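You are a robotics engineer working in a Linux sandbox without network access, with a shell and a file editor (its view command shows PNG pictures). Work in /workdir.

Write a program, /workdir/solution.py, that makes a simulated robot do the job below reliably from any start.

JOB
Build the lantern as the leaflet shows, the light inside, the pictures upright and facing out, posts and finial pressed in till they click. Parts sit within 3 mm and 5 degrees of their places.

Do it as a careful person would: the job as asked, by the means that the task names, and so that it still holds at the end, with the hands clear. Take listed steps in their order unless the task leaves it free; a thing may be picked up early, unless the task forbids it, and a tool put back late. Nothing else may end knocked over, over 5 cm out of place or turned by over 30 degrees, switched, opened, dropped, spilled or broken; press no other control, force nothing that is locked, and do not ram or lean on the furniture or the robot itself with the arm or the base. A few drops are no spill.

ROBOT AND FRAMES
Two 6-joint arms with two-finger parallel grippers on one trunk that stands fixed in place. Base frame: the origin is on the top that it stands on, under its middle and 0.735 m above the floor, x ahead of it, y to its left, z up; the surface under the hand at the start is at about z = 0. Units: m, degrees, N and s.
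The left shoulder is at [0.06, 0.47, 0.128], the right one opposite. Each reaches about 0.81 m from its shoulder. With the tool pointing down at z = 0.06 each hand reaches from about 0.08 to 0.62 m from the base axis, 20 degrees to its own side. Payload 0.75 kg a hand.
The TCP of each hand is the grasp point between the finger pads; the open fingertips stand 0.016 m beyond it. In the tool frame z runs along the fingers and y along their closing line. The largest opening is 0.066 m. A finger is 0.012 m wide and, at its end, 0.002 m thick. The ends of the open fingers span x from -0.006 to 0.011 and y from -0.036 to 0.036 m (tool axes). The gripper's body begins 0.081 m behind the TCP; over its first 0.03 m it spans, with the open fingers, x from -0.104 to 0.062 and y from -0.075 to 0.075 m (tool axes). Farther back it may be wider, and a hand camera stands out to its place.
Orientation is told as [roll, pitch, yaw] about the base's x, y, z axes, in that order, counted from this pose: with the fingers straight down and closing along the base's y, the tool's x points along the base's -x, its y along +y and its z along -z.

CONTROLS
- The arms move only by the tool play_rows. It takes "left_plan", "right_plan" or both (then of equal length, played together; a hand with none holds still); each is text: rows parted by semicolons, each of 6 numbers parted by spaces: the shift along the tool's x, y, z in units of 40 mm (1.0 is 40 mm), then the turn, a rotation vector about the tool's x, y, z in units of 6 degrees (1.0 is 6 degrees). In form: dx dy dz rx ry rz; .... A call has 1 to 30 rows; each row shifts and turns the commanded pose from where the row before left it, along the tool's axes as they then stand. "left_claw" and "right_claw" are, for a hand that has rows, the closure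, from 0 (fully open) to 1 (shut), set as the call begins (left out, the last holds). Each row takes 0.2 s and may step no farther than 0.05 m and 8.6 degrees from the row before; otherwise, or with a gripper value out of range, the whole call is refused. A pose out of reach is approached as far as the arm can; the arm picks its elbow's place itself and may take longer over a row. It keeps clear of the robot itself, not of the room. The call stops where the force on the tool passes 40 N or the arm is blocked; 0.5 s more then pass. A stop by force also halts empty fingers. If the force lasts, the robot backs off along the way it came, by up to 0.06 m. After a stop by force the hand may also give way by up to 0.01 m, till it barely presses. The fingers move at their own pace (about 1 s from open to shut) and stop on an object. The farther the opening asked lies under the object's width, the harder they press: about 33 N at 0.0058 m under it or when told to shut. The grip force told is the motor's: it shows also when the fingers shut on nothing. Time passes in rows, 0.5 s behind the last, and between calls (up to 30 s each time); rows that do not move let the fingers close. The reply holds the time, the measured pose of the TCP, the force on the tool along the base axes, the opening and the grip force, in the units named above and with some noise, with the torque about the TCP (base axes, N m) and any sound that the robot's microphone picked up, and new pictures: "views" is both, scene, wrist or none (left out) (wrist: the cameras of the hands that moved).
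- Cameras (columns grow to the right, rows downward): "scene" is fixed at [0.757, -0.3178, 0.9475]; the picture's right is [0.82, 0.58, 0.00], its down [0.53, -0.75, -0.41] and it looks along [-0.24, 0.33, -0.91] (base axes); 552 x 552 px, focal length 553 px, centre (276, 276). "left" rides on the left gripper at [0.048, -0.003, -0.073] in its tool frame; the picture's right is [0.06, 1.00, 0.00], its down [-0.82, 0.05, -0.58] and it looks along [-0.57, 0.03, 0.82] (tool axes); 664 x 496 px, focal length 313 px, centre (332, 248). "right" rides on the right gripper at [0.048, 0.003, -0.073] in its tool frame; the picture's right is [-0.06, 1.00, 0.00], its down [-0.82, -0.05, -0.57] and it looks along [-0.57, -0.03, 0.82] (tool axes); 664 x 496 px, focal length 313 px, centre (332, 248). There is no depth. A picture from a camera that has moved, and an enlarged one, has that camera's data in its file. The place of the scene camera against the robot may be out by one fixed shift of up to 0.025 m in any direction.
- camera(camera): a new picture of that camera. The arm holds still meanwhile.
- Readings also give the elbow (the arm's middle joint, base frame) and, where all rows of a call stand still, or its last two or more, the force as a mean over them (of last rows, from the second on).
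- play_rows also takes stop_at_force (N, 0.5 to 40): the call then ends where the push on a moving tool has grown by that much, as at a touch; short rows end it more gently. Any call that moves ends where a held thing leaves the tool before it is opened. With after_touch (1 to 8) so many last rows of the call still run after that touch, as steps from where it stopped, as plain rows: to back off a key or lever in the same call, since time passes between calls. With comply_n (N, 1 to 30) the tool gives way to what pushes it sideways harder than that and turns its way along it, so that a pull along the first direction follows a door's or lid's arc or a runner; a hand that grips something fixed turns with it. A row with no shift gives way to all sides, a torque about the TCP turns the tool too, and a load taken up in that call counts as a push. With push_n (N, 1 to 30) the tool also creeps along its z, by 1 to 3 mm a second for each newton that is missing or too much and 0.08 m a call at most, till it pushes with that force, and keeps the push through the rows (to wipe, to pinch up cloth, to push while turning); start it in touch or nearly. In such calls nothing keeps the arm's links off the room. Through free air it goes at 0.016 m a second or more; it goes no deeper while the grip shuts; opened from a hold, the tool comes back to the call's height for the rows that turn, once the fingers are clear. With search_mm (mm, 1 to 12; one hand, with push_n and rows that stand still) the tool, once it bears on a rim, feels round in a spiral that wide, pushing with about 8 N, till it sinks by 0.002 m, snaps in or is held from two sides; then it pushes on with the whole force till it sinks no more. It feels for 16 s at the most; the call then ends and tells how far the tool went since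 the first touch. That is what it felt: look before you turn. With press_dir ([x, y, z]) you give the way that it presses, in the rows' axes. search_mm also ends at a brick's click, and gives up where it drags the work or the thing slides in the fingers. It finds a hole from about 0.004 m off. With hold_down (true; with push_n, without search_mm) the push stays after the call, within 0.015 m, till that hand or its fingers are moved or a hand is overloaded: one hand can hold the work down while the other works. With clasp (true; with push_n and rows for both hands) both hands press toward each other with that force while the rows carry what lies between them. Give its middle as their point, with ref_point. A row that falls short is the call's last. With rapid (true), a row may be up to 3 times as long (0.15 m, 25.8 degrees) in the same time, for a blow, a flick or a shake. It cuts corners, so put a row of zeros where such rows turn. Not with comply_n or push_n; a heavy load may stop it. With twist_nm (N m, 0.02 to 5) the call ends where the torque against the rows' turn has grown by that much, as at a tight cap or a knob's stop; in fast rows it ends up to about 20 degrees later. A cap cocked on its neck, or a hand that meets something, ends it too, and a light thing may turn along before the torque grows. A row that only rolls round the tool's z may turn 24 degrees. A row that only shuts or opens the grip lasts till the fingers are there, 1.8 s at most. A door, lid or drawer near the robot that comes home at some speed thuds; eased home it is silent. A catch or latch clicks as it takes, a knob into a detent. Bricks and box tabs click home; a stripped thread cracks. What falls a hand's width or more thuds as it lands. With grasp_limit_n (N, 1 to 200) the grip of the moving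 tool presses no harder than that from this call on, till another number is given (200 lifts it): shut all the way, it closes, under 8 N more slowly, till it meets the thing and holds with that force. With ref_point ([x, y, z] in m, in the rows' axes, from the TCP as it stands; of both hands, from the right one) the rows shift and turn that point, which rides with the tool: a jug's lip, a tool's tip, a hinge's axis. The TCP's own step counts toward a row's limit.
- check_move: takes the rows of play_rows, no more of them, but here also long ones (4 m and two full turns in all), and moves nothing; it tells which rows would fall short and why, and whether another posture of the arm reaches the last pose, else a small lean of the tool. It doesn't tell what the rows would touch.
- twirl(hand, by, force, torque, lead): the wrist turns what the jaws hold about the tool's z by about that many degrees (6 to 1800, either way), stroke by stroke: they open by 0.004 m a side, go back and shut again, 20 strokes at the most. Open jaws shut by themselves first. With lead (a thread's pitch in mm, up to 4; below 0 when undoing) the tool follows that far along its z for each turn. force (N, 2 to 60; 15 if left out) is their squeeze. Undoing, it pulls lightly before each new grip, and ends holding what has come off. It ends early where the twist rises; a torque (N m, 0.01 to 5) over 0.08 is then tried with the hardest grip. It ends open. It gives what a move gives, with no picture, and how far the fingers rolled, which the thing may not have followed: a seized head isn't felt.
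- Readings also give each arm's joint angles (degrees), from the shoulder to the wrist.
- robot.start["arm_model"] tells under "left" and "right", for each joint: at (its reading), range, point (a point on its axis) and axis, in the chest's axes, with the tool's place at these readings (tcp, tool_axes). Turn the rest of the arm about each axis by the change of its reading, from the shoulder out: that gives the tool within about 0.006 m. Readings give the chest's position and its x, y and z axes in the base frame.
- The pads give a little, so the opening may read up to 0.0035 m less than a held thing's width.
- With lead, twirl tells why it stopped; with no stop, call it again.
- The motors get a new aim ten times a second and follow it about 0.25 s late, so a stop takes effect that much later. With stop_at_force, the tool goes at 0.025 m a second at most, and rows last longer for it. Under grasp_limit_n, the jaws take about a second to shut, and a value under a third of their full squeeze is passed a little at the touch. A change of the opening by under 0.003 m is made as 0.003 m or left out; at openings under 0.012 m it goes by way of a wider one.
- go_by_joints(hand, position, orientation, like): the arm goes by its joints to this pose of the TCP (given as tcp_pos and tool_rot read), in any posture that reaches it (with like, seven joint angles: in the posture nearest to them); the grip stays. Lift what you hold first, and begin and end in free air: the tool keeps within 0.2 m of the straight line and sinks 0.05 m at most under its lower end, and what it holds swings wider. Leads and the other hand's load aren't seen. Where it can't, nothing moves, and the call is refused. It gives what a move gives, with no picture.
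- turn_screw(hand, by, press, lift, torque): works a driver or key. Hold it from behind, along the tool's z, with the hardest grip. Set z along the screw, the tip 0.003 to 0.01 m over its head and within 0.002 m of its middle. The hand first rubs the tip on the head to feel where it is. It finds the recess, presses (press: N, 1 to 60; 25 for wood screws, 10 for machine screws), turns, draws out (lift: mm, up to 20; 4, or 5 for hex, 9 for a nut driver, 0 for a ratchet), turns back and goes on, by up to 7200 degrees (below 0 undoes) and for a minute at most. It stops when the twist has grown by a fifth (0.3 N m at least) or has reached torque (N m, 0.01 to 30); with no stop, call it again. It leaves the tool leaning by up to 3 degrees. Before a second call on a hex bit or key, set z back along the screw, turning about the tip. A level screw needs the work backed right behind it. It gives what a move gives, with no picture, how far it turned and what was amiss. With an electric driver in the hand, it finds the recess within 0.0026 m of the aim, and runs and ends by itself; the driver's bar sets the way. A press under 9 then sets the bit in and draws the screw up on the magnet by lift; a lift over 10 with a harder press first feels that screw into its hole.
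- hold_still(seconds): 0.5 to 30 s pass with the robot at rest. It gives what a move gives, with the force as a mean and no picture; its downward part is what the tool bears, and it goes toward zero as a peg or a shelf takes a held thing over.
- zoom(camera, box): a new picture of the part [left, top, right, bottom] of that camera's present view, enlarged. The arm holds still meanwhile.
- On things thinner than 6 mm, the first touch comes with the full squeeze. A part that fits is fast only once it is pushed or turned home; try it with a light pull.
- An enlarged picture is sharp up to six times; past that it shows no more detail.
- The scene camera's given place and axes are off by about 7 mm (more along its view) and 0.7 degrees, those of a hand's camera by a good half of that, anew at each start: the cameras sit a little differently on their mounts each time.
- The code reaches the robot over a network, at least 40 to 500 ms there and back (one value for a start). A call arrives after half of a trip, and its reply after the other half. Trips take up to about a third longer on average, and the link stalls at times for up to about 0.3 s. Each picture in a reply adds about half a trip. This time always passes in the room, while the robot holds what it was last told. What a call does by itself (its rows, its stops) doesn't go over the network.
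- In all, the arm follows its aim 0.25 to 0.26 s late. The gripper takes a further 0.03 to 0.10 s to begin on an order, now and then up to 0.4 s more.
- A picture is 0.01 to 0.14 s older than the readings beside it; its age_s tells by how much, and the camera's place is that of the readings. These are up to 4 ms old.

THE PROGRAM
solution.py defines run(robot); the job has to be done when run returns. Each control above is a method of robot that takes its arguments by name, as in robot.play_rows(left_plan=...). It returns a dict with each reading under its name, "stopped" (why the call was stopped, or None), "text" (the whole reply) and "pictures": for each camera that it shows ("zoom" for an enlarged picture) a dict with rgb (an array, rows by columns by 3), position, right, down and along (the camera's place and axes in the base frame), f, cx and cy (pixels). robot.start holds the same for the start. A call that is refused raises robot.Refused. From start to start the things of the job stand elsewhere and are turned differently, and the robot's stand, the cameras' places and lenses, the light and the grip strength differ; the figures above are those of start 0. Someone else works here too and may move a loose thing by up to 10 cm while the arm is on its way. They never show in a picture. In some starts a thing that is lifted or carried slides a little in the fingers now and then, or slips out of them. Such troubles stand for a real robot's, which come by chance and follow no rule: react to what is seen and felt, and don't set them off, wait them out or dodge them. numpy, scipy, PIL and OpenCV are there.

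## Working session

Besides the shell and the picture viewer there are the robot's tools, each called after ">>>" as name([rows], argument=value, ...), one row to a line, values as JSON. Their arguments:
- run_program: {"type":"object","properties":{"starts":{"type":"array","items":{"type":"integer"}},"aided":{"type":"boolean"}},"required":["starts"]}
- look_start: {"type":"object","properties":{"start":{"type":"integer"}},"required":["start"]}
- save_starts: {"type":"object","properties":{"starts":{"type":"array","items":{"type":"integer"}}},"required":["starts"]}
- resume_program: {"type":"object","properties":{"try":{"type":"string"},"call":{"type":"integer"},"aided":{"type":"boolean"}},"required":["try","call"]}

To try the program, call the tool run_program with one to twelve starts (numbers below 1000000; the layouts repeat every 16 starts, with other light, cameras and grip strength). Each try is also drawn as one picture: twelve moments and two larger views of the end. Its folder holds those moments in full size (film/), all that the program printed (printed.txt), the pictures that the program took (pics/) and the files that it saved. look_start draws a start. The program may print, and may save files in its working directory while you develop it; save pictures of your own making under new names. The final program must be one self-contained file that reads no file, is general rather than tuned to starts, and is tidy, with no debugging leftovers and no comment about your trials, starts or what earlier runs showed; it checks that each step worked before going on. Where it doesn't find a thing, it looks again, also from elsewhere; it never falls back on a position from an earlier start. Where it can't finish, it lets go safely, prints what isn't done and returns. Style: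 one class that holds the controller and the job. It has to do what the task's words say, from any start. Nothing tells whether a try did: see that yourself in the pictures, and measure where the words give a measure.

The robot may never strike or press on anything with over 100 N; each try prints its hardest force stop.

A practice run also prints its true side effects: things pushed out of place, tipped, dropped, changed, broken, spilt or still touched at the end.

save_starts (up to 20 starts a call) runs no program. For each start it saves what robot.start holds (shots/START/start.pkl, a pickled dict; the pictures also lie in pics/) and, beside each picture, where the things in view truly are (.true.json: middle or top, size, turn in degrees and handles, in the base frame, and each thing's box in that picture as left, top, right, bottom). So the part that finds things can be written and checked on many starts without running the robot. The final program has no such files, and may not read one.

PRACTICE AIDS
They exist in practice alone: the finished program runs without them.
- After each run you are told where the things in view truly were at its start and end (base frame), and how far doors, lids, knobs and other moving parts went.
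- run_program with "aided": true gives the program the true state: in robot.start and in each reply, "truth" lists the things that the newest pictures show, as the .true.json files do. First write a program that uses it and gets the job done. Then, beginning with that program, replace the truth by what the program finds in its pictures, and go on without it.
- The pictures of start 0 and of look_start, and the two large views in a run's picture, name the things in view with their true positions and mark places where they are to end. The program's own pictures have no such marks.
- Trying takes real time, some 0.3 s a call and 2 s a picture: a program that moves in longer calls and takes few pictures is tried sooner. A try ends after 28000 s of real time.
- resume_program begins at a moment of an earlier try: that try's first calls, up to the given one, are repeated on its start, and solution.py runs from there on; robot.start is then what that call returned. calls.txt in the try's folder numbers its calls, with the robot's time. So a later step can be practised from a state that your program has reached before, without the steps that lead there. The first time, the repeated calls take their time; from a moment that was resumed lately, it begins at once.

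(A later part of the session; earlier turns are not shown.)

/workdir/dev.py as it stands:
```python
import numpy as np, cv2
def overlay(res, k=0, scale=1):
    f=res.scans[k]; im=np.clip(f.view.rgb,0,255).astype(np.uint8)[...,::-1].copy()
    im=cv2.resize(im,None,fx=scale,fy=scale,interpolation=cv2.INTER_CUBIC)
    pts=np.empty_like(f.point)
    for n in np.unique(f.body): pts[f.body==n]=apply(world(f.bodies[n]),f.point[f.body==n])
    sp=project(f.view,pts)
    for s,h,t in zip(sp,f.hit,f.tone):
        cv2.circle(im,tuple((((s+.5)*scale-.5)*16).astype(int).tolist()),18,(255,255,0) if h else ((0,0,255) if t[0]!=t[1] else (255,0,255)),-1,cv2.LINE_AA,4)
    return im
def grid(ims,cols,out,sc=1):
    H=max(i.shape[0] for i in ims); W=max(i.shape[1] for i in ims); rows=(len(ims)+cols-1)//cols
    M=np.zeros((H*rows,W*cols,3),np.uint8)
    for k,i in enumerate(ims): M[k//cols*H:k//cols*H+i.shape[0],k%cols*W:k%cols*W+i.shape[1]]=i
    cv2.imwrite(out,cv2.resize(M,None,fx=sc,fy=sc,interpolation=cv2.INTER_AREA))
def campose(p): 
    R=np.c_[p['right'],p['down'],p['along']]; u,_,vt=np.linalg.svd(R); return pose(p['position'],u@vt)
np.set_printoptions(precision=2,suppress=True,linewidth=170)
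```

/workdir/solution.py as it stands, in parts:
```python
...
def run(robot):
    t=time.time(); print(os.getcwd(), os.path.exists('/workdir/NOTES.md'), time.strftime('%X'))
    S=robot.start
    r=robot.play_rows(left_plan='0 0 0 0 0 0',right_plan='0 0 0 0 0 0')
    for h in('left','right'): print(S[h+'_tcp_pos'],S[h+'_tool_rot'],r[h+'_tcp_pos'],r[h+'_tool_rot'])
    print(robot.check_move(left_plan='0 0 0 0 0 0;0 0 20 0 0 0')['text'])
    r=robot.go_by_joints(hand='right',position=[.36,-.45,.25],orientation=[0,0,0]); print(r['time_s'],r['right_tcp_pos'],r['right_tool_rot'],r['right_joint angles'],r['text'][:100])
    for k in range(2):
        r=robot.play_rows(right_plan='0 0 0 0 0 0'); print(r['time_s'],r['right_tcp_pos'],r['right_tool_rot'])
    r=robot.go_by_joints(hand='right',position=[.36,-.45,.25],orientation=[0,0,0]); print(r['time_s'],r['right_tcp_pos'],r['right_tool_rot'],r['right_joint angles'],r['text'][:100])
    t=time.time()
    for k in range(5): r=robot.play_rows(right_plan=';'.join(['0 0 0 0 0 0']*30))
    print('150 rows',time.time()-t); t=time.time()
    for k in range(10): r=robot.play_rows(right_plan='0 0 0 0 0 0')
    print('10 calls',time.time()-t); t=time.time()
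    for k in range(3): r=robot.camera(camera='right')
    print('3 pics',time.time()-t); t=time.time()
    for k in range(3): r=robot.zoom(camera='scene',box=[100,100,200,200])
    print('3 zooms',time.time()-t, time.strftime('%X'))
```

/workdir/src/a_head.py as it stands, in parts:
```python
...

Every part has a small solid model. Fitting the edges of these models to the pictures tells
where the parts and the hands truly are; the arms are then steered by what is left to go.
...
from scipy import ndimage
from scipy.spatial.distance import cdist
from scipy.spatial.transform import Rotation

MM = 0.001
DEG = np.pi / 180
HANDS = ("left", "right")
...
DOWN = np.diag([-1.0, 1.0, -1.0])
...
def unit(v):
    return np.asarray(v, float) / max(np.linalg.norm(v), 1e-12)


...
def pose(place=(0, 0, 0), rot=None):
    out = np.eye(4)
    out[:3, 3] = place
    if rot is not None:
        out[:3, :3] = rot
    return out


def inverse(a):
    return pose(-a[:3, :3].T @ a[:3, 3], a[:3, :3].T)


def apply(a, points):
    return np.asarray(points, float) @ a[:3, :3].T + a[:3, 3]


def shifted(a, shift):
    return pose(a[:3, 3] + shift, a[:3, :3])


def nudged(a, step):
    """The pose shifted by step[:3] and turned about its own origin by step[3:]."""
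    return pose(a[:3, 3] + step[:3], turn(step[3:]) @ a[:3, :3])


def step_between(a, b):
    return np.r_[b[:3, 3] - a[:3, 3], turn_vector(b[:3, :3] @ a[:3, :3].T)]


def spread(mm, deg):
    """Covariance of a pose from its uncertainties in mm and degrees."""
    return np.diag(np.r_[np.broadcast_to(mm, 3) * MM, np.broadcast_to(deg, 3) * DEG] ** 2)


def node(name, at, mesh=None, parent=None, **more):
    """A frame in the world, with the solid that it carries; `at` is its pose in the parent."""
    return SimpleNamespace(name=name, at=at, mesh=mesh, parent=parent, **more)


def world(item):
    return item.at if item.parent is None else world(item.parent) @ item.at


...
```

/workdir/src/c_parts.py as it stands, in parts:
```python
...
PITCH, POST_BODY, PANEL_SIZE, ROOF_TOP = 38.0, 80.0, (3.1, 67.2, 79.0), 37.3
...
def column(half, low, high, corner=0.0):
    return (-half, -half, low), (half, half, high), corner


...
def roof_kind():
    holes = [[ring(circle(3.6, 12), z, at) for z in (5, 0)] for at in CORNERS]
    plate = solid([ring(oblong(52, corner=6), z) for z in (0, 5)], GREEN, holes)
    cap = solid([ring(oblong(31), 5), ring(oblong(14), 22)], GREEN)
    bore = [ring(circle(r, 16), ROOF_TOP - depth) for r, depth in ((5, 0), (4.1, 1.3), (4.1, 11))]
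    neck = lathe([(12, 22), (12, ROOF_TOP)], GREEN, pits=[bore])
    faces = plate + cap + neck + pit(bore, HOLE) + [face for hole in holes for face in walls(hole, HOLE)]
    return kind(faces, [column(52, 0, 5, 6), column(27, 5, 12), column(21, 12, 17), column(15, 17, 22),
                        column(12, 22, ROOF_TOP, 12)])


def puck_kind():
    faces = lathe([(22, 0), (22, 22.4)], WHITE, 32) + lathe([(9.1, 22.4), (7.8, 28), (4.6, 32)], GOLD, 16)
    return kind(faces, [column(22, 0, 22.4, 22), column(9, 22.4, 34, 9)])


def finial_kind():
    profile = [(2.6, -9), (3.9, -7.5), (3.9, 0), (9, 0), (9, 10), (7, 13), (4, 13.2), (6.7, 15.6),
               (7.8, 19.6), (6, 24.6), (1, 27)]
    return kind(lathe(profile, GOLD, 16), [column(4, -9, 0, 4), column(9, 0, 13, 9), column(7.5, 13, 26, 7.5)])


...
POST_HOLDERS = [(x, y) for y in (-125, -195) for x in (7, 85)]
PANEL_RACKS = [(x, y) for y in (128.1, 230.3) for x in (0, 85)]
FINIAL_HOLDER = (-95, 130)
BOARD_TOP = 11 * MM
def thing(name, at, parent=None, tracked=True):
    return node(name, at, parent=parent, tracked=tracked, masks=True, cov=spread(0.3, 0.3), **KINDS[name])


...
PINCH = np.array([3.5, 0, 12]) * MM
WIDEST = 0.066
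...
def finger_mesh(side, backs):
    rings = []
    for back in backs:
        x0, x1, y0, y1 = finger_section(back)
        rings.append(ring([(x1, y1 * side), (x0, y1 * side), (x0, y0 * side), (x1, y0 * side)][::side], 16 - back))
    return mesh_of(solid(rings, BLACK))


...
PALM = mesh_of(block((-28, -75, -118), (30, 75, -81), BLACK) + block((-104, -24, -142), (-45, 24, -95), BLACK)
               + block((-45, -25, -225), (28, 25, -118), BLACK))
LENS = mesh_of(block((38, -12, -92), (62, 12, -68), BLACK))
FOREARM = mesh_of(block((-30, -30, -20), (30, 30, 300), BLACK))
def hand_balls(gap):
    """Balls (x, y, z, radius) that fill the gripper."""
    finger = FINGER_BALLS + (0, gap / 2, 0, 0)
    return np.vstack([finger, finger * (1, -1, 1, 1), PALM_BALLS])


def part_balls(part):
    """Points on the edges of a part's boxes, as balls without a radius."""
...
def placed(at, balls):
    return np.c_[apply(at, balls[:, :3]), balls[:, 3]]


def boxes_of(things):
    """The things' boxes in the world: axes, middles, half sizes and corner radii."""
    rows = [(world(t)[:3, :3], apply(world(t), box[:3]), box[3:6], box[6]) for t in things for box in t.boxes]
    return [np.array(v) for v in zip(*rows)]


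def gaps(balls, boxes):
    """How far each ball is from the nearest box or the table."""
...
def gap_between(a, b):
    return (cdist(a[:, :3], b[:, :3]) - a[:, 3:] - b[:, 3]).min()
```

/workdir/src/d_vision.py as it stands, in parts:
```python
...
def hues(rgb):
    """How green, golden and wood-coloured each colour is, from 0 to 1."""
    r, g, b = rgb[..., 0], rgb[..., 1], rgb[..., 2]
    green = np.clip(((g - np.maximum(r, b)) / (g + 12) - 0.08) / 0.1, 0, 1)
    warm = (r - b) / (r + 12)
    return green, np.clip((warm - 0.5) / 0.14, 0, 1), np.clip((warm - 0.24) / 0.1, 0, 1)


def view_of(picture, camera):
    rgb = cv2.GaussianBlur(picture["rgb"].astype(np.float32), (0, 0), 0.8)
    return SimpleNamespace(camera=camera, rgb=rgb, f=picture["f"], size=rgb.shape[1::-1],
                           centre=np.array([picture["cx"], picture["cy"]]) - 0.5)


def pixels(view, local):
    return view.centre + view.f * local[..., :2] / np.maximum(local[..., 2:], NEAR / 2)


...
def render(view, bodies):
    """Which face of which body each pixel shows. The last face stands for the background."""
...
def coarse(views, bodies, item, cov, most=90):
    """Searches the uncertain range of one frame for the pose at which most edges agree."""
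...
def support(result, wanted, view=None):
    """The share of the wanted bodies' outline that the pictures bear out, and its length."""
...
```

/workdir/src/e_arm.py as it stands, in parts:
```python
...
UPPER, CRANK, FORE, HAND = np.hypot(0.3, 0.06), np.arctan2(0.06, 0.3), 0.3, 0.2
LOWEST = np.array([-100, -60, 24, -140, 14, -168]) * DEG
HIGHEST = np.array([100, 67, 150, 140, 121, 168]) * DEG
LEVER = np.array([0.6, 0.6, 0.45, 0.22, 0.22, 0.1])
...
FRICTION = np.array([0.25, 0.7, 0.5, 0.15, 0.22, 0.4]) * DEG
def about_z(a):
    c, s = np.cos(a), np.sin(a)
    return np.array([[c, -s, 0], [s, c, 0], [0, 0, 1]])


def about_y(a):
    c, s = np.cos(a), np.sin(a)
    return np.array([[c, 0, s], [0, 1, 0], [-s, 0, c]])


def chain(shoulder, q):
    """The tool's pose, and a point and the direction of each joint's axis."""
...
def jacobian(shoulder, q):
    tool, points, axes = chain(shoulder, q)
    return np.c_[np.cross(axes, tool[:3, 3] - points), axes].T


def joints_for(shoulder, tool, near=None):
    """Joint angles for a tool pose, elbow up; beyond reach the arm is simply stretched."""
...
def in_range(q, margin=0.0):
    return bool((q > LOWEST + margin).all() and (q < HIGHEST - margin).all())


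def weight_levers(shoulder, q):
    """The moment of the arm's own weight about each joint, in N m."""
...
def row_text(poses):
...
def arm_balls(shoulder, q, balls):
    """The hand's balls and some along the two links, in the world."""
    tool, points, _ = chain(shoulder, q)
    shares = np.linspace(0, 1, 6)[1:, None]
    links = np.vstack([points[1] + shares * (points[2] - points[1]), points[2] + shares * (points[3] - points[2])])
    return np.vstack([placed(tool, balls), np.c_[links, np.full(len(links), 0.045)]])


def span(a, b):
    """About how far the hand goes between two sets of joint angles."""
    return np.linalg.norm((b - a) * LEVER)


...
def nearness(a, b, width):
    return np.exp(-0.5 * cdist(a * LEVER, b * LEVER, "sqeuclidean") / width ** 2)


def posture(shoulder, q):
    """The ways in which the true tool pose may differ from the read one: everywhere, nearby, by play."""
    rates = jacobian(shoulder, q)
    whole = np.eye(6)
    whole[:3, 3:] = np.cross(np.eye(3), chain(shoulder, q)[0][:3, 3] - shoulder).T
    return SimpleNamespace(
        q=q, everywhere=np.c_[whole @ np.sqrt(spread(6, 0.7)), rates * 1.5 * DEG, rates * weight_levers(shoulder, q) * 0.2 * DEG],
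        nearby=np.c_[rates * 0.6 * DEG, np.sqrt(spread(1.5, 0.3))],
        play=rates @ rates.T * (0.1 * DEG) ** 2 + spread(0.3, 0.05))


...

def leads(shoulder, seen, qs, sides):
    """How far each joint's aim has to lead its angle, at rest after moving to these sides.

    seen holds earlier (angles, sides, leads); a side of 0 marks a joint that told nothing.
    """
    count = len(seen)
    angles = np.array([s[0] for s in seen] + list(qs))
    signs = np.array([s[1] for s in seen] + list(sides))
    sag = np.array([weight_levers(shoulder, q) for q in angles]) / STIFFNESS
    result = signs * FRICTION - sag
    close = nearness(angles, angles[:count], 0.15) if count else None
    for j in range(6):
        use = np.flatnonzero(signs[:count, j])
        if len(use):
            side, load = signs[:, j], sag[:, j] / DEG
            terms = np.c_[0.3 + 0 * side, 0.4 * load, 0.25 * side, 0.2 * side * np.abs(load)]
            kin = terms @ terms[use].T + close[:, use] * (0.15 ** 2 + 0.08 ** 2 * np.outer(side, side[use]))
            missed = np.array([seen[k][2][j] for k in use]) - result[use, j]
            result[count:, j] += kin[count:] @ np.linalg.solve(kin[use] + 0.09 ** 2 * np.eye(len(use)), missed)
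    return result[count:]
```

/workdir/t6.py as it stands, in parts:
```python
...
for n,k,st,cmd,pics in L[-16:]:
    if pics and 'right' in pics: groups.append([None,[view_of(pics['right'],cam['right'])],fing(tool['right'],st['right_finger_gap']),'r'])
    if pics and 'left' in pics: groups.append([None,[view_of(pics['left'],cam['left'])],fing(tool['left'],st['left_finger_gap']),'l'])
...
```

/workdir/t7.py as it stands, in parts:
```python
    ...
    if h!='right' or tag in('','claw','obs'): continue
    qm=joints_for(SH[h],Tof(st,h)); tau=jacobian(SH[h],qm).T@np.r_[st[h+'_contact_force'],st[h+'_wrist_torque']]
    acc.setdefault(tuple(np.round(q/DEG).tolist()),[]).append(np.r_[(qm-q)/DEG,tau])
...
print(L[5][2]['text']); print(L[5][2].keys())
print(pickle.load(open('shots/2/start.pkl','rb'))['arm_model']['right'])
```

```bash
cd /workdir
python3 - <<'E'
s=open('/workdir/src/e_arm.py').read()
a=s.index('def posture(');b=s.index('def leads(')
s=s[:a]+'''def posture(shoulder, q, mileage):
    """The ways in which the true tool pose may differ from the read one: everywhere, nearby, by play."""
    rates, whole = jacobian(shoulder, q), np.eye(6)
    whole[:3, 3:] = np.cross(np.eye(3), chain(shoulder, q)[0][:3, 3] - shoulder)
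    return SimpleNamespace(
        q=q, mileage=mileage,
        everywhere=np.c_[whole @ np.sqrt(spread(6, 0.7)), rates * 1.5 * DEG,
                         rates * weight_levers(shoulder, q) * 0.2 * DEG],
        nearby=np.c_[rates * 0.6 * DEG, np.sqrt(spread(1.5, 0.3))],
        play=np.c_[rates * 0.1 * DEG, np.sqrt(spread(0.3, 0.05))])


def stacked(postures):
    return SimpleNamespace(**{key: np.vstack([getattr(p, key) for p in postures]) for key in vars(postures[0])})


def kinship(a, b):
    """Covariance between the reading errors at two stacks of postures."""
    each = np.ones((6, 6))
    return (a.everywhere @ b.everywhere.T + a.nearby @ b.nearby.T * np.kron(nearness(a.q, b.q, 0.15), each)
            + a.play @ b.play.T * np.kron(np.exp(-np.abs(a.mileage - b.mileage.T) / 0.01), each))


def error_model(sights):
    """Regression over sights: (posture, error seen there, its covariance)."""
    postures, errors, noises = zip(*sights)
    postures = stacked(postures)
    weights = np.linalg.inv(kinship(postures, postures) + block_diag(*noises))
    return SimpleNamespace(postures=postures, weights=weights, gains=weights @ np.concatenate(errors))


def reading_error(model, at):
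    """The step from the read tool pose to the true one, and its covariance."""
    at = stacked([at])
    if model is None:
        return np.zeros(6), kinship(at, at)
    kin = kinship(at, model.postures)
    return kin @ model.gains, kinship(at, at) - kin @ model.weights @ kin.T


'''+s[b:]
s+='''

def eased(count):
    """Shares of a way that starts and ends slowly, in steps of at most 1 / count."""
    steps = np.r_[0.3, 0.7, np.ones(max(int(np.ceil(count - 2.1)), 0)), 0.7, 0.3, 0.1]
    return np.cumsum(steps) / steps.sum()


def strain(q):
    """How awkward a posture is."""
    bend, wrist = (q[2] - CRANK) / DEG, q[4] / DEG
    return (max(50 - bend, 0) / 20) ** 2 + (max(45 - wrist, 0) / 20) ** 2 + (max(abs(q[3]) / DEG - 70, 0) / 40) ** 2
'''
s=s.replace("LOWEST = np.array([-100, -60, 24, -140, 14, -168])","LOWEST = np.array([-100, -60, 31, -140, 18, -168])")
open('/workdir/src/e_arm.py','w').write(s)
s=open('/workdir/src/a_head.py').read()
s=s.replace("from scipy.spatial.distance import cdist\n","from scipy.linalg import block_diag\nfrom scipy.sparse.csgraph import dijkstra\nfrom scipy.spatial.distance import cdist\n")
open('/workdir/src/a_head.py','w').write(s)
E
cat > src/f_robot.py <<'E'


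# ---------------------------------------------------------------- the controller and the job

def tool_reading(state, name):
    return pose(state[name + "_tcp_pos"], Rotation.from_euler("xyz", state[name + "_tool_rot"], degrees=True).as_matrix() @ DOWN)


def camera_reading(picture):
    return pose(picture["position"], Rotation.from_matrix(np.c_[picture["right"], picture["down"], picture["along"]]).as_matrix())


def camera_node(name, picture, parent, mm, deg):
    at = camera_reading(picture) if parent is None else inverse(parent.at) @ camera_reading(picture)
    axes = np.kron(np.eye(2), at[:3, :3])
    return node(name, at, parent=parent, cov=axes @ spread(mm, deg) @ axes.T, wide=view_of(picture, None))


def new_arm(start, name):
    tool = node(name, tool_reading(start, name))
    tool.cov = None
    shoulder = apply(pose(start["chest position"], np.transpose(start["chest axes"])), start["arm_model"][name]["point"][1])
    fingers = [node("finger", np.eye(4), finger_mesh(side, backs), tool, tracked=backs[0] < 30, masks=True, side=side)
               for side in (1, -1) for backs in ((25, 0), (97, 65, 42, 28, 25))]
    return SimpleNamespace(
        name=name, tool=tool, shoulder=shoulder, fingers=fingers,
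        palm=node("palm", np.eye(4), PALM, tool, tracked=False, masks=True),
        lens=node("lens", np.eye(4), LENS, tool, tracked=False, masks=True),
        forearm=node("forearm", np.eye(4), FOREARM, tracked=False, masks=True),
        camera=camera_node(name, start["pictures"][name], tool, (3, 3, 6), 0.4),
        q=joints_for(shoulder, tool.at), aim=None, side=np.zeros(6), edge=np.zeros(6),
        mileage=0.0, rests=[], sights=[], errors=None, held=None)


class LanternBuilder:
    """Moves the arms, keeps a model of the table up to date from the pictures, and builds the lantern."""

    def __init__(self, robot):
        self.robot = robot
        self.state = dict(robot.start)
        self.dice = np.random.default_rng(0)
        self.arms = [new_arm(robot.start, name) for name in HANDS]
        self.scene = camera_node("scene", robot.start["pictures"]["scene"], None, (8, 8, 14), 0.9)
        self.things = []
        self.done = []
        self.sense()

    # ------------------------------------------------------------ readings

    def call(self, control, **arguments):
        reply = getattr(self.robot, control)(**arguments)
        self.state.update(reply)
        self.sense()
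        return reply

    def sense(self):
        for arm in self.arms:
            arm.read, arm.gap = tool_reading(self.state, arm.name), self.state[arm.name + "_finger_gap"]
            arm.force = np.array(self.state[arm.name + "_contact_force"])
            q = joints_for(arm.shoulder, arm.read, arm.q)
            arm.mileage, arm.q = arm.mileage + span(arm.q, q), q
            error, arm.tool.cov = self.error_at(arm, q)
            arm.tool.at = nudged(arm.read, error)
            for finger in arm.fingers:
                finger.at = pose(Y * finger.side * arm.gap / 2)
            points = chain(arm.shoulder, q)[1]
            arm.forearm.at = pose(points[2], about_z(q[0]) @ about_y(q[1] + q[2]))

    def error_at(self, arm, q):
        return reading_error(arm.errors, posture(arm.shoulder, q, arm.mileage + span(arm.q, q)))

    def joints_to_read(self, arm, tool):
        """The joint angles that the arm will read when its tool truly has this pose."""
        q = joints_for(arm.shoulder, tool)
        for _ in range(3):
            q = joints_for(arm.shoulder, nudged(tool, -self.error_at(arm, q)[0]), q)
        return q

    def other(self, arm):
        return self.arms[arm is self.arms[0]]

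    # ------------------------------------------------------------ moving the joints

    def jump(self, arm, q):
        """Gives the arm an absolute aim, from which rows can then be counted."""
        tool = chain(arm.shoulder, q)[0]
        angles = Rotation.from_matrix(tool[:3, :3] @ DOWN).as_euler("xyz", degrees=True)
        self.call("go_by_joints", hand=arm.name, position=tool[:3, 3].tolist(), orientation=angles.tolist())
        arm.aim, arm.side = q, np.zeros(6)

    def play(self, arm, aims, **options):
        """Plays joint aims as rows, split where they would be too long."""
        rows = [arm.aim]
        for aim in aims:
            last = rows[-1]
            step = step_between(chain(arm.shoulder, last)[0], chain(arm.shoulder, aim)[0])
            count = 1 + int(max(np.linalg.norm(step[:3]) / 0.046, np.linalg.norm(step[3:]) / (8 * DEG)))
            rows += [last + (aim - last) * (k + 1) / count for k in range(count)]
        for first in range(0, len(rows) - 1, 30):
            part = rows[first:first + 31]
            options[arm.name + "_plan"] = row_text([chain(arm.shoulder, q)[0] for q in part])
            reply = self.call("play_rows", **options)
            arm.aim = part[-1]
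            if reply["stopped"]:
                print("STOPPED", reply["stopped"])
                return False
        return True

    def drive(self, arm, path, learn=True, **options):
        """Leads the read joint angles along a path, allowing for each joint's sag and friction."""
        here, side, run, sides = arm.q, arm.side, np.zeros(6), []
        for q in path:
            moving = np.abs(q - here) > 0.02 * DEG
            heading = np.where(moving, np.sign(q - here), side)
            run = np.where(heading == side, run, 0) + moving * np.abs(q - here)
            here, side = np.where(moving, q, here), heading
            sides.append(side)
        lead = leads(arm.shoulder, arm.rests, [arm.q, *path], [arm.side, *sides])
        bias = (arm.edge - lead[0]) * np.abs(arm.side) * nearness(np.array(path), arm.q[None], 0.04)
        aims = np.array(path) + lead[1:] + bias * np.where(np.array(sides) == arm.side, 1, 0.3)
        aims = np.where(np.maximum.accumulate(np.abs(path - arm.q)) > 0.02 * DEG, aims, arm.aim)
        aims[:, 2] = np.maximum(aims[:, 2], CRANK + 5 * DEG)
        before = arm.q
        arrived = self.play(arm, aims, **options)
        arm.side, arm.edge = side, np.where(run > 0, arm.aim - arm.q, arm.edge)
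        if not learn:
            arm.edge = lead[-1] + bias[-1]
        elif arrived:
            told = side * (run > 0.15 * DEG) * (np.abs(arm.q - before) > 0.1 * DEG)
            arm.rests = (arm.rests + [(arm.q, told, arm.edge)])[-120:]
        return arrived

    def rest(self, arm):
        """Takes the lead off the joints, so that they do not creep on."""
        self.play(arm, [arm.q + leads(arm.shoulder, arm.rests, [arm.q], [np.zeros(6)])[0]])
        arm.side = np.zeros(6)

    def claw(self, arm, gap, **options):
        options[arm.name + "_claw"] = float(np.clip(1 - gap / WIDEST, 0, 1))
        self.play(arm, [arm.aim], **options)

    def glide(self, arm, tool, step=0.012, **options):
        """Moves the tool straight to a true pose."""
        start = arm.tool.at
        way = step_between(start, tool)
        shares = eased(max(np.linalg.norm(way[:3]), 0.15 * np.linalg.norm(way[3:])) / step)
        path = np.array([self.joints_to_read(arm, nudged(start, way * s)) for s in np.r_[0, shares]])
        return self.drive(arm, path[1:] + np.outer(1 - shares, arm.q - path[0]), **options)

    def settle(self, arm, tool, point=PINCH, within=0.5 * MM, tries=5):
        """Trims the tool onto a true pose, with as few joints as will do; `point` of it matters most."""
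        weights = np.r_[1, 1, 0.6, 0.025, 0.025, 0.025]
        for _ in range(tries):
            miss = weights * step_between(arm.tool.at @ pose(point), tool @ pose(point))
            if np.linalg.norm(miss) < within:
                break
            rates = jacobian(arm.shoulder, arm.q)
            rates[:3] += np.cross(rates[3:].T, arm.tool.at[:3, :3] @ point).T
            rates *= weights[:, None]
            plans = []
            for chosen in itertools.product((0, 1), repeat=6):
                move = np.linalg.lstsq(rates * chosen, miss, rcond=None)[0] * chosen
                doubt = np.where(np.sign(move) == arm.side, 0.03 * DEG, 0.12 * FRICTION + 0.03 * DEG) * chosen
                plans.append((((rates @ move - miss) ** 2).sum() + ((rates * doubt) ** 2).sum(), move))
            move = min(plans, key=lambda plan: plan[0])[1]
            if not move.any() or not self.drive(arm, np.array([arm.q + move] * 2)):
                break

    # ------------------------------------------------------------ keeping clear

    def balls_of(self, arm, gap=None, held=True):
        balls = hand_balls(arm.gap if gap is None else gap)
        balls[:, 3] += 0.04 * np.maximum(-balls[:, 2], 0)
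        return np.vstack([balls, placed(arm.held.at, part_balls(arm.held))]) if arm.held and held else balls

    def filled(self, arm, tool=None):
        """The balls that the arm fills at a true tool pose, or where it is."""
        return arm_balls(arm.shoulder, joints_for(arm.shoulder, arm.tool.at if tool is None else tool), self.balls_of(arm))

    def space(self, arm, without=(), gap=None, held=True, others=None):
        """What the arm has to keep clear of; `others` are balls, the other arm's if not given."""
        tools = [a.tool for a in self.arms]
        things = [t for t in self.things if not any(t is w for w in without) and not any(t.parent is tool for tool in tools)]
        return SimpleNamespace(arm=arm, boxes=boxes_of(things), balls=self.balls_of(arm, gap, held),
                               others=self.filled(self.other(arm)) if others is None else others)

    @staticmethod
    def room(space, q):
        balls = arm_balls(space.arm.shoulder, q, space.balls)
        room = gaps(balls, space.boxes).min()
        return min(room, gap_between(balls, space.others) - 0.008) if len(space.others) else room

    def cost(self, space, tool, least=1.5 * MM, ample=10 * MM):
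        """How awkward and tight a true tool pose is; infinite where it cannot be taken."""
        q = joints_for(space.arm.shoulder, tool)
        if not in_range(q, 3 * DEG):
            return np.inf
        room = self.room(space, q)
        if room < least:
            return np.inf
        return strain(q) + 2 * (max(ample - room, 0) / (ample - least)) ** 2

    def route(self, space, start, goal, margin=0.025):
        """A way through joint space, found in a lazily checked road map."""
        ends = [(q, self.room(space, q) - 2 * MM) for q in (start, goal)]

        def clear(q):
            return self.room(space, q) >= min([margin] + [room + 0.2 * span(q, end) for end, room in ends])

        def passable(a, b):
            shares = np.linspace(0, 1, 3 + int(span(a, b) / 0.01))[1:-1]
            return all(clear(a + (b - a) * s) for s in self.dice.permutation(shares))

        if passable(start, goal):
            return [start, goal]
        stops = [start, goal]
        for scatter in (0.05, 0.08, 0.12, 0.2):
            for share in np.clip(self.dice.uniform(-0.3, 1.3, 70), 0, 1):
                q = start + (goal - start) * share + scatter * (self.dice.normal(size=6) * 0.7 - (0, 1, 0, 0, 0, 0)) / LEVER
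                if in_range(q) and clear(q):
                    stops.append(q)
            lengths, checked = cdist(stops * LEVER, stops * LEVER) + 0.06, set()
            for _ in range(250):
                far, before = dijkstra(lengths, indices=1, return_predecessors=True)
                if np.isinf(far[0]):
                    break
                way = [0]
                while way[-1] != 1:
                    way.append(before[way[-1]])
                for a, b in zip(way, way[1:]):
                    if (a, b) not in checked and not passable(stops[a], stops[b]):
                        lengths[a, b] = lengths[b, a] = np.inf
                        break
                    checked.add((a, b))
                else:
                    return [stops[k] for k in way]
        return None

    def travel(self, arm, tool, **options):
        """Takes the tool to a true pose by a clear way."""
        way = self.route(self.space(arm), joints_for(arm.shoulder, arm.tool.at), joints_for(arm.shoulder, tool))
        if way is None:
            return False
        path = []
        for a, b in zip(way, way[1:]):
            path += [a + (b - a) * s for s in eased(max(span(a, b) / 0.03, np.linalg.norm(b - a) / (7 * DEG)))]
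        return self.drive(arm, np.array([self.joints_to_read(arm, chain(arm.shoulder, q)[0]) for q in path]), **options)

    @staticmethod
    def parking(arm):
        return pose(arm.shoulder + (0.3, 0, 0.13), DOWN)

    def park(self, arm):
        return self.travel(arm, self.parking(arm))

    def make_way(self, arm, tools):
        """Sends the other arm off if it is near any of these tool poses."""
        other = self.other(arm)
        if min(gap_between(self.filled(arm, tool), self.filled(other)) for tool in tools) < 0.05:
            self.park(other)
E
cat > src/g_sight.py <<'E'

    # ------------------------------------------------------------ looking

    def snap(self, camera, focus=None, radius=0.06):
        """A new view from a camera, enlarged round the focus if there is one."""
        if focus is not None:
            local, size = apply(inverse(world(camera)), focus), np.array(camera.wide.size)
            half = size * np.clip(radius * camera.wide.f / max(local[2], NEAR) / size.min(), 1 / 12, 1 / 2)
            middle = np.clip(pixels(camera.wide, local), half, size - half)
            box = np.round(np.r_[middle - half, middle + half]).astype(int).tolist()
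            return view_of(self.call("zoom", camera=camera.name, box=box)["pictures"]["zoom"], camera)
        return view_of(self.call("camera", camera=camera.name)["pictures"][camera.name], camera)

    def bodies(self):
        return self.things + [part for arm in self.arms for part in (*arm.fingers, arm.palm, arm.lens, arm.forearm)]

    def measure(self, views, parts=(), search=()):
        """Fits the hands, the scene camera and the parts to the views, and learns the arms' errors from it."""
        bodies = self.bodies()
        frames = [arm.tool for arm in self.arms] + [self.scene] + list(parts)
        priors = [(frame, frame.at, frame.cov + spread(0.1, 0.02 if frame is self.scene else 0.1)) for frame in frames]
        for arm in self.arms:
            own = [view for view in views if view.camera is arm.camera]
            if own and np.trace(arm.tool.cov[:3, :3]) > (1.2 * MM) ** 2:
                unsure = [part for part in search if part.parent is not arm.tool]
                coarse(own, [b for b in bodies if not any(b is u for u in unsure)], arm.tool, arm.tool.cov)
        for part in search:
            coarse(views, bodies, part, part.cov)
        result = fit(views, bodies, priors)
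        for k, frame in enumerate(frames):
            frame.cov = result.cov[6 * k:6 * k + 6, 6 * k:6 * k + 6]
        for arm, (_, _, before) in zip(self.arms, priors):
            if any(view.camera is arm.camera for view in views) and np.trace(arm.tool.cov) < 0.8 * np.trace(before):
                sight = posture(arm.shoulder, arm.q, arm.mileage), step_between(arm.read, arm.tool.at), arm.tool.cov + spread(0.05, 0.02)
                arm.sights = (arm.sights + [sight])[-70:]
                arm.errors = error_model(arm.sights)
        return result

    def calibrate_camera(self, arm):
        """Finds how the hand's camera sits on its mount from the outline of the fingers."""
        camera, prior = arm.camera, (arm.camera, arm.camera.at, arm.camera.cov)
        views = [view_of(self.robot.start["pictures"][arm.name], camera), self.snap(camera)]
        coarse(views, arm.fingers, camera, camera.cov)
        result = fit(views, arm.fingers, [prior], (12, 6, 4))
        return support(result, arm.fingers)[0] > 0.6

    def blobs(self, view, tone, height, area):
        """Where patches of a colour lie that the model does not explain, those nearest the area first."""
        green, gold, wood = hues(view.rgb)
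        light = view.rgb.mean(axis=2)
        mask = {GREEN: green, GOLD: gold * (light > 35)}[tone] > 0.5
        drawn = render(view, self.bodies())
        explained = np.isin(drawn.tone[drawn.face], (tone, HOLE)) | ((drawn.tone[drawn.face] == OTHER) & (drawn.face >= 0))
        mask &= ~ndimage.binary_dilation(explained, iterations=2)
        labels, count = ndimage.label(ndimage.binary_dilation(mask, iterations=2))
        camera, found = world(view.camera), []
        for k, box in enumerate(ndimage.find_objects(labels)):
            rows, columns = np.nonzero((labels[box] == k + 1) & mask[box])
            ray = camera[:3, :3] @ np.r_[((columns.mean() + box[1].start, rows.mean() + box[0].start) - view.centre) / view.f, 1]
            depth = (height - camera[2, 3]) / min(ray[2], -1e-3)
            place, size = camera[:3, 3] + depth * ray, len(rows) * (depth / view.f) ** 2
            if 0.27 < place[0] < 0.74 and abs(place[1]) < 0.6 and area / 8 < size < area * 6:
                found.append((abs(np.log(size / area)), place))
        return [place for _, place in sorted(found, key=lambda blob: blob[0])]

    def find_kit(self):
        """Finds the board with the base, the posts and the panels, and ties the world frame to it."""
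        board = thing("board", np.eye(4))
        self.base = thing("base", pose(Z * 18 * MM), board)
        self.posts = [thing("post", pose(np.r_[at, 11] * MM), board) for at in POST_HOLDERS]
        self.panels = [thing("panel", pose(np.r_[at, 0] * MM, about_y(2.8 * DEG)), board) for at in PANEL_RACKS]
        stands = [thing("holder", pose(np.r_[at, 0] * MM), board) for at in POST_HOLDERS + [FINIAL_HOLDER]]
        stands += [thing("rack", pose(np.r_[at, 0] * MM), board) for at in PANEL_RACKS]
        kit = [board, self.base] + self.posts + self.panels + stands
        bodies, scene = self.bodies() + kit, (self.scene, self.scene.at, self.scene.cov)
        view, flat, tries = self.snap(self.scene, (0.47, -0.04, 0), 0.45), spread((15, 15, 0.01), (0.01, 0.01, 6)), []
        for place in self.blobs(view, GREEN, 0.025, 0.011)[:5]:
            board.at = pose((*place[:2], BOARD_TOP))
            coarse([view], bodies, board, spread((12, 12, 8), (0.7, 0.7, 5)))
            result = fit([view], bodies, [(board, board.at, spread(10, 2))])
            tries.append((support(result, kit)[0], board.at))
        if not tries or max(share for share, _ in tries) < 0.4:
            return False
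        seen = max(tries, key=lambda t: t[0])[1]
        board.at = pose((*seen[:2, 3], BOARD_TOP), about_z(np.arctan2(seen[1, 0], seen[0, 0])))
        self.scene.at = board.at @ inverse(seen) @ self.scene.at
        result = fit([view], bodies, [scene, (board, board.at, flat)])
        self.scene.cov = result.cov[:6, :6]
        fit([view], bodies, [scene])
        self.board, self.things = board, kit + [thing("leaflet", pose((-0.19, 0, -0.03), about_y(-36 * DEG)), board, tracked=False)]
        return True

    def on_board(self, place):
        return bool((np.abs(apply(inverse(self.board.at), place)[:2]) < (0.15, 0.3)).all())

    def recognise(self, part, place, views):
        """Tries the ways a part can rest at about this place, and keeps the one that the views bear out best."""
        bodies, tries = self.bodies() + [part], []
        floor = BOARD_TOP * self.on_board(place)
        for tilt, height, yaws in part.rests:
            for yaw in yaws:
                rot = about_z(yaw * DEG) @ about_y(tilt * DEG)
                part.at = pose((*place[:2], floor + height * MM), rot) @ pose(-part.middle)
                prior = part, part.at, spread((5, 5, 4), (10, 10, 14))
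                coarse(views, bodies, part, prior[2])
                share, length = support(fit(views, bodies, [prior]), [part])
                tries.append((share * min(length / 20, 1), part.at))
        share, part.at = max(tries, key=lambda t: t[0])
        part.cov = spread(5, 8)
        return share

    def find(self, part, views):
        """Looks for a loose part in the views, and enters it in the model if it is there."""
        self.things, part.parent = [t for t in self.things if t is not part], None
        for view in views:
            for place in self.blobs(view, part.tone, *part.patch)[:4]:
                if self.recognise(part, place, [self.snap(view.camera, place, part.radius + 0.03)]) > 0.55:
                    self.things.append(part)
                    return True
        return False

    def scene_views(self):
        middle = self.board.at[:3, 3]
        return [self.snap(self.scene, middle + (0.02, side * 0.2, 0), 0.27) for side in (-1, 1)]

    # ------------------------------------------------------------ watching with a free hand

    def lookouts(self, arm, focus):
        """Tool poses from which the hand's camera has the focus clear of its fingers."""
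        mount = arm.camera.at
        sight = mount[:3, :3] @ unit((0, -0.33, 1))
        pitch = np.arctan2(sight[0], sight[2])
        for bearing, rise, distance, roll in itertools.product(range(0, 360, 15), (25, 35, 48, 62), (0.2, 0.27, 0.35), (0, 90, 180, 270)):
            rot = about_z(bearing * DEG) @ about_y((90 + rise) * DEG) @ about_z(roll * DEG)
            eye = focus - distance * rot[:, 2]
            rot = rot @ about_y(-pitch)
            yield pose(eye - rot @ mount[:3, 3], rot)

    def watch(self, arm, focus, busy=(), across=None):
        """Puts the hand where its camera sees the focus past all things and past the other arm at its busy poses.

        `across` is a line of sight that the new one should differ from.
        """
        other = self.other(arm)
        crowd = np.vstack([self.filled(other, tool) for tool in [other.tool.at, *busy]])
        blinds = np.vstack([self.filled(other, tool) for tool in busy or [other.tool.at]])
        space, now, tries = self.space(arm, others=crowd), joints_for(arm.shoulder, arm.tool.at), []
        across = unit(focus - self.scene.at[:3, 3]) if across is None else across
        for tool in [arm.tool.at, *self.lookouts(arm, focus)]:
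            q, eye = joints_for(arm.shoulder, tool), tool @ arm.camera.at
            line, (u, v) = focus - eye[:3, 3], pixels(arm.camera.wide, apply(inverse(eye), focus)) / arm.camera.wide.size
            if in_range(q, 3 * DEG) and abs(u - 0.5) < 0.3 and 0.08 < v < 0.36 and line @ eye[:3, 2] > 0.1:
                tries.append((0.3 * strain(q) + 0.8 * span(now, q) + 0.4 * (tool is not arm.tool.at) + 4 * np.linalg.norm(line)
                              + 3 * (unit(line) @ across) ** 2, tool, q, line))
        rated = []
        for cost, tool, q, line in sorted(tries, key=lambda t: t[0]):
            if len(rated) > 5 and cost > min(r[0] for r in rated):
                break
            if self.room(space, q) > 0.03:
                ray = np.c_[focus - np.outer(np.linspace(0.03, 0.2, 18), unit(line)), np.zeros(18)]
                free = min(gaps(ray, space.boxes).min(), gap_between(ray, blinds) + 0.005)
                rated.append((cost + 3 * np.clip(1 - free / 0.012, 0, 1.5), tool))
        for _, tool in sorted(rated, key=lambda r: r[0])[:3]:
            if tool is arm.tool.at:
                return True
            if self.travel(arm, tool):
                self.rest(arm)
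                self.measure([self.snap(arm.camera)])
                return True
        return False
E
python3 - <<'E'
s=open('/workdir/src/c_parts.py').read()
s=s.replace('''                        column(12, 22, ROOF_TOP, 12)])''','''                        column(12, 22, ROOF_TOP, 12)],
                tone=GREEN, patch=(0.022, 0.011), radius=0.075, middle=Z * 10 * MM, rests=[(0, 10, (0, 30, 60))])''')
s=s.replace('''column(9, 22.4, 34, 9)])''','''column(9, 22.4, 34, 9)],
                tone=GOLD, patch=(0.036, 2.5e-4), radius=0.03, middle=Z * 28 * MM, rests=[(0, 28, (0,)), (22, 31, range(0, 360, 90))])''')
s=s.replace('''column(7.5, 13, 26, 7.5)])''','''column(7.5, 13, 26, 7.5)],
                tone=GOLD, patch=(0.016, 4e-4), radius=0.02, middle=Z * 10 * MM, rests=[(92, 9, range(0, 360, 30))])''')
open('/workdir/src/c_parts.py','w').write(s)
E
cat > src/j_job.py <<'E'

    # ------------------------------------------------------------ the job

    def survey(self):
        for arm in self.arms:
            self.jump(arm, joints_for(arm.shoulder, shifted(arm.read, Z * 0.015)))
            self.drive(arm, arm.q + np.outer(eased(12), joints_for(arm.shoulder, self.parking(arm)) - arm.q))
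            self.rest(arm)
            print("cam", self.calibrate_camera(arm))
        print("kit", self.find_kit(), self.board.at[:3, 3])
        views = self.scene_views()
        self.roof, self.puck, self.finial = (thing(name, np.eye(4)) for name in ("roof", "puck", "finial"))
        for part in (self.roof, self.puck, self.finial):
            print(part.name, self.find(part, views))

    def build(self):
        self.survey()


def run(robot):
    LanternBuilder(robot).build()
E
cat > zdev.py <<'E'


# ================= development hooks (not part of the final program) =================
import os, pickle, time, builtins, traceback
exec(open('/workdir/dev.py').read())
_LOG = open('log.txt', 'w'); _N = [0]; _T0 = time.time(); _SELF = [None]; _CALLS = [0]
def log(*a):
    _LOG.write('[%d t%.0f] ' % (_CALLS[0], _SELF[0].state['time_s'] if _SELF[0] else 0) + ' '.join(str(x) for x in a) + '\n'); _LOG.flush()
def print(*a):
    log('PRINT', *a); builtins.print(*a)
def p6(d): return '(%.1f %.1f %.1f | %.1f %.1f %.1f)' % (*(d[:3] / MM), *(d[3:] / DEG))
def ppose(T): return '[%.1f %.1f %.1f | z %.2f %.2f %.2f y %.2f %.2f %.2f]' % (*(T[:3, 3] / MM), *T[:3, 2], *T[:3, 1])
def short(x):
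    if isinstance(x, SimpleNamespace): return getattr(x, 'name', 'ns')
    if isinstance(x, np.ndarray) and x.shape == (4, 4): return ppose(x)
    if isinstance(x, (list, tuple)): return '[' + ','.join(short(v) for v in x[:4]) + ']'
    if isinstance(x, float): return '%.4g' % x
    if isinstance(x, np.ndarray): return str((x * 1000).round(1)) if x.size < 7 else 'arr'
    return str(x)
B = LanternBuilder
def wrap(name, after=None):
    f = getattr(B, name, None)
    if f is None: return
    def g(self, *a, **k):
        _SELF[0] = self
        if after is None: log('>', name, *[short(x) for x in a], *['%s=%s' % (n, short(v)) for n, v in k.items()])
        pre = {id(x): x.at.copy() for x in [m.tool for m in self.arms] + [self.scene] + self.things}
        r = f(self, *a, **k)
        if after: after(self, r, pre, *a, **k)
        elif r is not None: log('<', name, short(r))
        return r
    setattr(B, name, g)
def save_ov(r, tag):
    os.makedirs('ov', exist_ok=True); _N[0] += 1
    for k in range(len(r.scans)):
        cv2.imwrite('ov/%03d_%d_%s_%s.jpg' % (_N[0], k, r.scans[k].view.camera.name, tag), overlay(r, k), [cv2.IMWRITE_JPEG_QUALITY, 85])
    return _N[0]
def a_measure(self, r, pre, views, parts=(), search=(), **k):
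    n = save_ov(r, 'm')
    log('measure #%d' % n, ' '.join('%s:%.2f/%d' % (v.camera.name, *support(r, self.things, v)) for v in views))
    for f in r.free:
        d = step_between(pre.get(id(f), f.at), f.at)
        if np.abs(d).max() > 1e-5 and (f is not self.scene or np.abs(d).max() > 1e-3):
            log('    ', f.name, 'moved', p6(d), 'sd', p6(np.sqrt(np.diag(f.cov))), *(['sup %.2f/%d' % support(r, [f]), ppose(world(f))] if f.mesh else []))
def a_call(self, r, pre, control, **k):
    _CALLS[0] += 1
    extra = {n: v for n, v in r.items() if n not in self.robot.start and n not in ('pictures',)}
    if r.get('stopped') or extra or 'reach' in r['text']: log('CALL', control, r.get('stopped'), extra, [l for l in r['text'].split('\n') if 'reach' in l])
def a_drive(self, r, pre, arm, path, **k):
    log('  drive', arm.name, len(path), 'rows; miss deg', ((arm.q - path[-1]) / DEG).round(2), 'mm', ((chain(arm.shoulder, arm.q)[0] - chain(arm.shoulder, path[-1])[0])[:3, 3] / MM).round(1), 'q', (arm.q / DEG).round(0), 'F', arm.force)
def a_settle(self, r, pre, arm, tool, point=PINCH, *a, **k):
    log('  settled', arm.name, p6(step_between(tool @ pose(point), arm.tool.at @ pose(point))))
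def a_recognise(self, r, pre, part, place, views):
    q = fit(views, self.bodies() + [part], [(part, part.at, spread(.01, .01))], (6,))
    log('recognise #%d' % save_ov(q, part.name), part.name, place.round(3), '%.2f' % r, ppose(part.at))
def a_claw(self, r, pre, arm, gap, **k): log('  claw', arm.name, '%.1f -> %.1f' % (gap / MM, arm.gap / MM), self.state[arm.name + '_finger_force'])
for _n, _a in dict(measure=a_measure, call=a_call, drive=a_drive, settle=a_settle, recognise=a_recognise, claw=a_claw).items(): wrap(_n, _a)
exec(open('/workdir/zexp.py').read())
def checkpoint(self, tag):
    os.makedirs('ck', exist_ok=True)
    pickle.dump(({k: v for k, v in vars(self).items() if k not in ('robot', 'state')}, _N[0]), open('ck/%d.pkl' % _CALLS[0], 'wb')); log('CHECKPOINT', tag, _CALLS[0])
def run(robot):
    self = B(robot); _SELF[0] = self
    try:
        if RESUME:
            state, _N[0] = pickle.load(open('/workdir/runs/%s/ck/%d.pkl' % RESUME, 'rb')); vars(self).update(state); _CALLS[0] = RESUME[1]; self.sense()
        main(self)
    except Exception:
        print(traceback.format_exc()[-1500:])
    pickle.dump([(a.shoulder, a.sights, a.rests) for a in self.arms], open('arms.pkl', 'wb'))
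    print('real %.0f s, cpu %.0f s' % (time.time() - _T0, time.process_time()))
E
cat > zexp.py <<'E'
RESUME=None
for _n in 'travel watch find glide jump'.split(): wrap(_n)
def main(self):
    self.survey()
    for p in (self.roof,self.puck,self.finial): print(p.name,ppose(p.at@pose(Z*{'roof':.019,'puck':.017,'finial':.009}[p.name])))
    checkpoint(self,'survey')
    for p in (self.puck,self.finial):
        arm=self.arms[int(p.at[1,3]<0)]
        self.watch(arm,p.at[:3,3])
        self.measure([self.snap(arm.camera,p.at[:3,3],.07),self.snap(self.scene,p.at[:3,3])],[p],[p])
        print(p.name,ppose(p.at@pose(Z*{'roof':.019,'puck':.017,'finial':.009}[p.name])))
E
cat > build.sh <<'E'
#!/bin/bash
cd /workdir; cat src/*.py > solution.py
if [ "$1" = dev ]; then python3 - <<'P'
s=open('zdev.py').read().replace("exec(open('/workdir/zexp.py').read())",open('zexp.py').read()).replace("exec(open('/workdir/dev.py').read())",open('dev.py').read())
open('solution.py','a').write(s)
P
fi
python3 -m py_compile solution.py && wc -l solution.py
E
chmod +x build.sh; ./build.sh dev
```

```text
1338 solution.py
```

>>> run_program(starts=[0,2])

```text
start 0: the program ran to its end; ended at 37 s after 25 calls; force stops 0; side effects: none; picture: runs/012_start0/film.png
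truly, at the start (base frame, m): light puck middle [0.58, -0.067, 0.028], turned 23.0 degrees; picture panel middle [0.557, 0.058, 0.051], turned 90.0 degrees; picture panel middle [0.557, 0.16, 0.051], turned 90.0 degrees; picture panel middle [0.472, 0.058, 0.051], turned 90.0 degrees; picture panel middle [0.472, 0.16, 0.051], turned 90.0 degrees; lantern roof middle [0.389, -0.36, 0.03], turned -33.0 degrees; corner post middle [0.555, -0.195, 0.061], turned 90.0 degrees; corner post middle [0.555, -0.265, 0.061], turned 90.0 degrees; corner post middle [0.477, -0.195, 0.061], turned 90.0 degrees; corner post middle [0.477, -0.265, 0.061], turned 90.0 degrees; finial middle [0.479, 0.244, 0.012], turned 75.0 degrees; leaflet middle [0.2, -0.1, 0.133], turned 90.0 degrees; lantern base middle [0.47, -0.07, 0.02], turned 90.0 degrees; lantern kit board middle [0.47, -0.07, 0.013], turned 90.0 degrees
truly, at the end (base frame, m): light puck middle [0.58, -0.067, 0.028], turned 23.0 degrees; picture panel middle [0.557, 0.058, 0.051], turned 90.0 degrees; picture panel middle [0.557, 0.16, 0.051], turned 90.0 degrees; picture panel middle [0.472, 0.058, 0.051], turned 90.0 degrees; picture panel middle [0.472, 0.16, 0.051], turned 90.0 degrees; lantern roof middle [0.389, -0.36, 0.03], turned -33.0 degrees; corner post middle [0.555, -0.195, 0.061], turned 90.0 degrees; corner post middle [0.555, -0.265, 0.061], turned 90.0 degrees; corner post middle [0.477, -0.195, 0.061], turned 90.0 degrees; corner post middle [0.477, -0.265, 0.061], turned 90.0 degrees; finial middle [0.479, 0.244, 0.012], turned 75.0 degrees; lantern base middle [0.47, -0.07, 0.02], turned 90.0 degrees; lantern kit board middle [0.47, -0.07, 0.013], turned 90.0 degrees; leaflet middle [0.2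, -0.1, 0.133], turned 90.0 degrees
cam True
cam True
kit True [ 0.49 -0.06  0.01]
roof True
puck True
finial True
roof [407.0 -350.7 28.1 | z -0.01 -0.00 1.00 y -0.84 0.55 -0.01]
puck [599.7 -59.3 26.9 | z -0.04 0.06 1.00 y -0.07 1.00 -0.06]
finial [500.9 251.7 12.4 | z 0.45 -0.82 0.35 y 0.87 0.49 0.02]
puck [599.9 -59.0 27.9 | z 0.02 -0.03 1.00 y 0.13 0.99 0.03]
finial [500.0 252.9 11.8 | z 0.45 -0.81 0.37 y 0.88 0.48 0.00]
real 36 s, cpu 3 s

start 2: the program ran to its end; ended at 31 s after 25 calls; force stops 0; side effects: none; picture: runs/012_start2/film.png
truly, at the start (base frame, m): light puck middle [0.638, -0.032, 0.023], turned -43.0 degrees; picture panel middle [0.557, 0.058, 0.051], turned 90.0 degrees; picture panel middle [0.557, 0.16, 0.051], turned 90.0 degrees; picture panel middle [0.472, 0.058, 0.051], turned 90.0 degrees; picture panel middle [0.472, 0.16, 0.051], turned 90.0 degrees; lantern roof middle [0.38, -0.265, 0.03], turned 90.0 degrees; corner post middle [0.555, -0.195, 0.061], turned 90.0 degrees; corner post middle [0.555, -0.265, 0.061], turned 90.0 degrees; corner post middle [0.477, -0.195, 0.061], turned 90.0 degrees; corner post middle [0.477, -0.265, 0.061], turned 90.0 degrees; finial middle [0.337, 0.089, 0.02], turned -74.0 degrees; leaflet middle [0.166, -0.08, 0.133], turned 92.0 degrees; lantern base middle [0.47, -0.07, 0.02], turned 90.0 degrees; lantern kit board middle [0.47, -0.07, 0.013], turned 90.0 degrees
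truly, at the end (base frame, m): light puck middle [0.638, -0.032, 0.023], turned -43.0 degrees; picture panel middle [0.557, 0.058, 0.051], turned 90.0 degrees; picture panel middle [0.557, 0.16, 0.051], turned 90.0 degrees; picture panel middle [0.472, 0.058, 0.051], turned 90.0 degrees; picture panel middle [0.472, 0.16, 0.051], turned 90.0 degrees; lantern roof middle [0.38, -0.265, 0.03], turned 90.0 degrees; corner post middle [0.555, -0.195, 0.061], turned 90.0 degrees; corner post middle [0.555, -0.265, 0.061], turned 90.0 degrees; corner post middle [0.477, -0.195, 0.061], turned 90.0 degrees; corner post middle [0.477, -0.265, 0.061], turned 90.0 degrees; finial middle [0.337, 0.089, 0.02], turned -74.0 degrees; lantern base middle [0.47, -0.07, 0.02], turned 90.0 degrees; lantern kit board middle [0.47, -0.07, 0.013], turned 90.0 degrees; leaflet middle [0.166, -0.08, 0.133], turned 92.0 degrees
cam True
cam True
kit True [ 0.48 -0.07  0.01]
roof True
puck True
finial True
roof [390.1 -265.5 30.8 | z 0.01 0.00 1.00 y -0.02 1.00 -0.00]
puck [642.8 -26.6 20.0 | z 0.32 0.06 0.95 y -0.06 1.00 -0.05]
finial [340.0 90.0 17.5 | z 0.94 0.33 -0.04 y -0.33 0.94 -0.02]
puck [644.0 -29.4 23.0 | z 0.32 0.06 0.95 y -0.04 1.00 -0.05]
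finial [341.5 87.4 19.6 | z 0.96 0.29 -0.01 y -0.29 0.96 -0.03]
real 33 s, cpu 3 s
```

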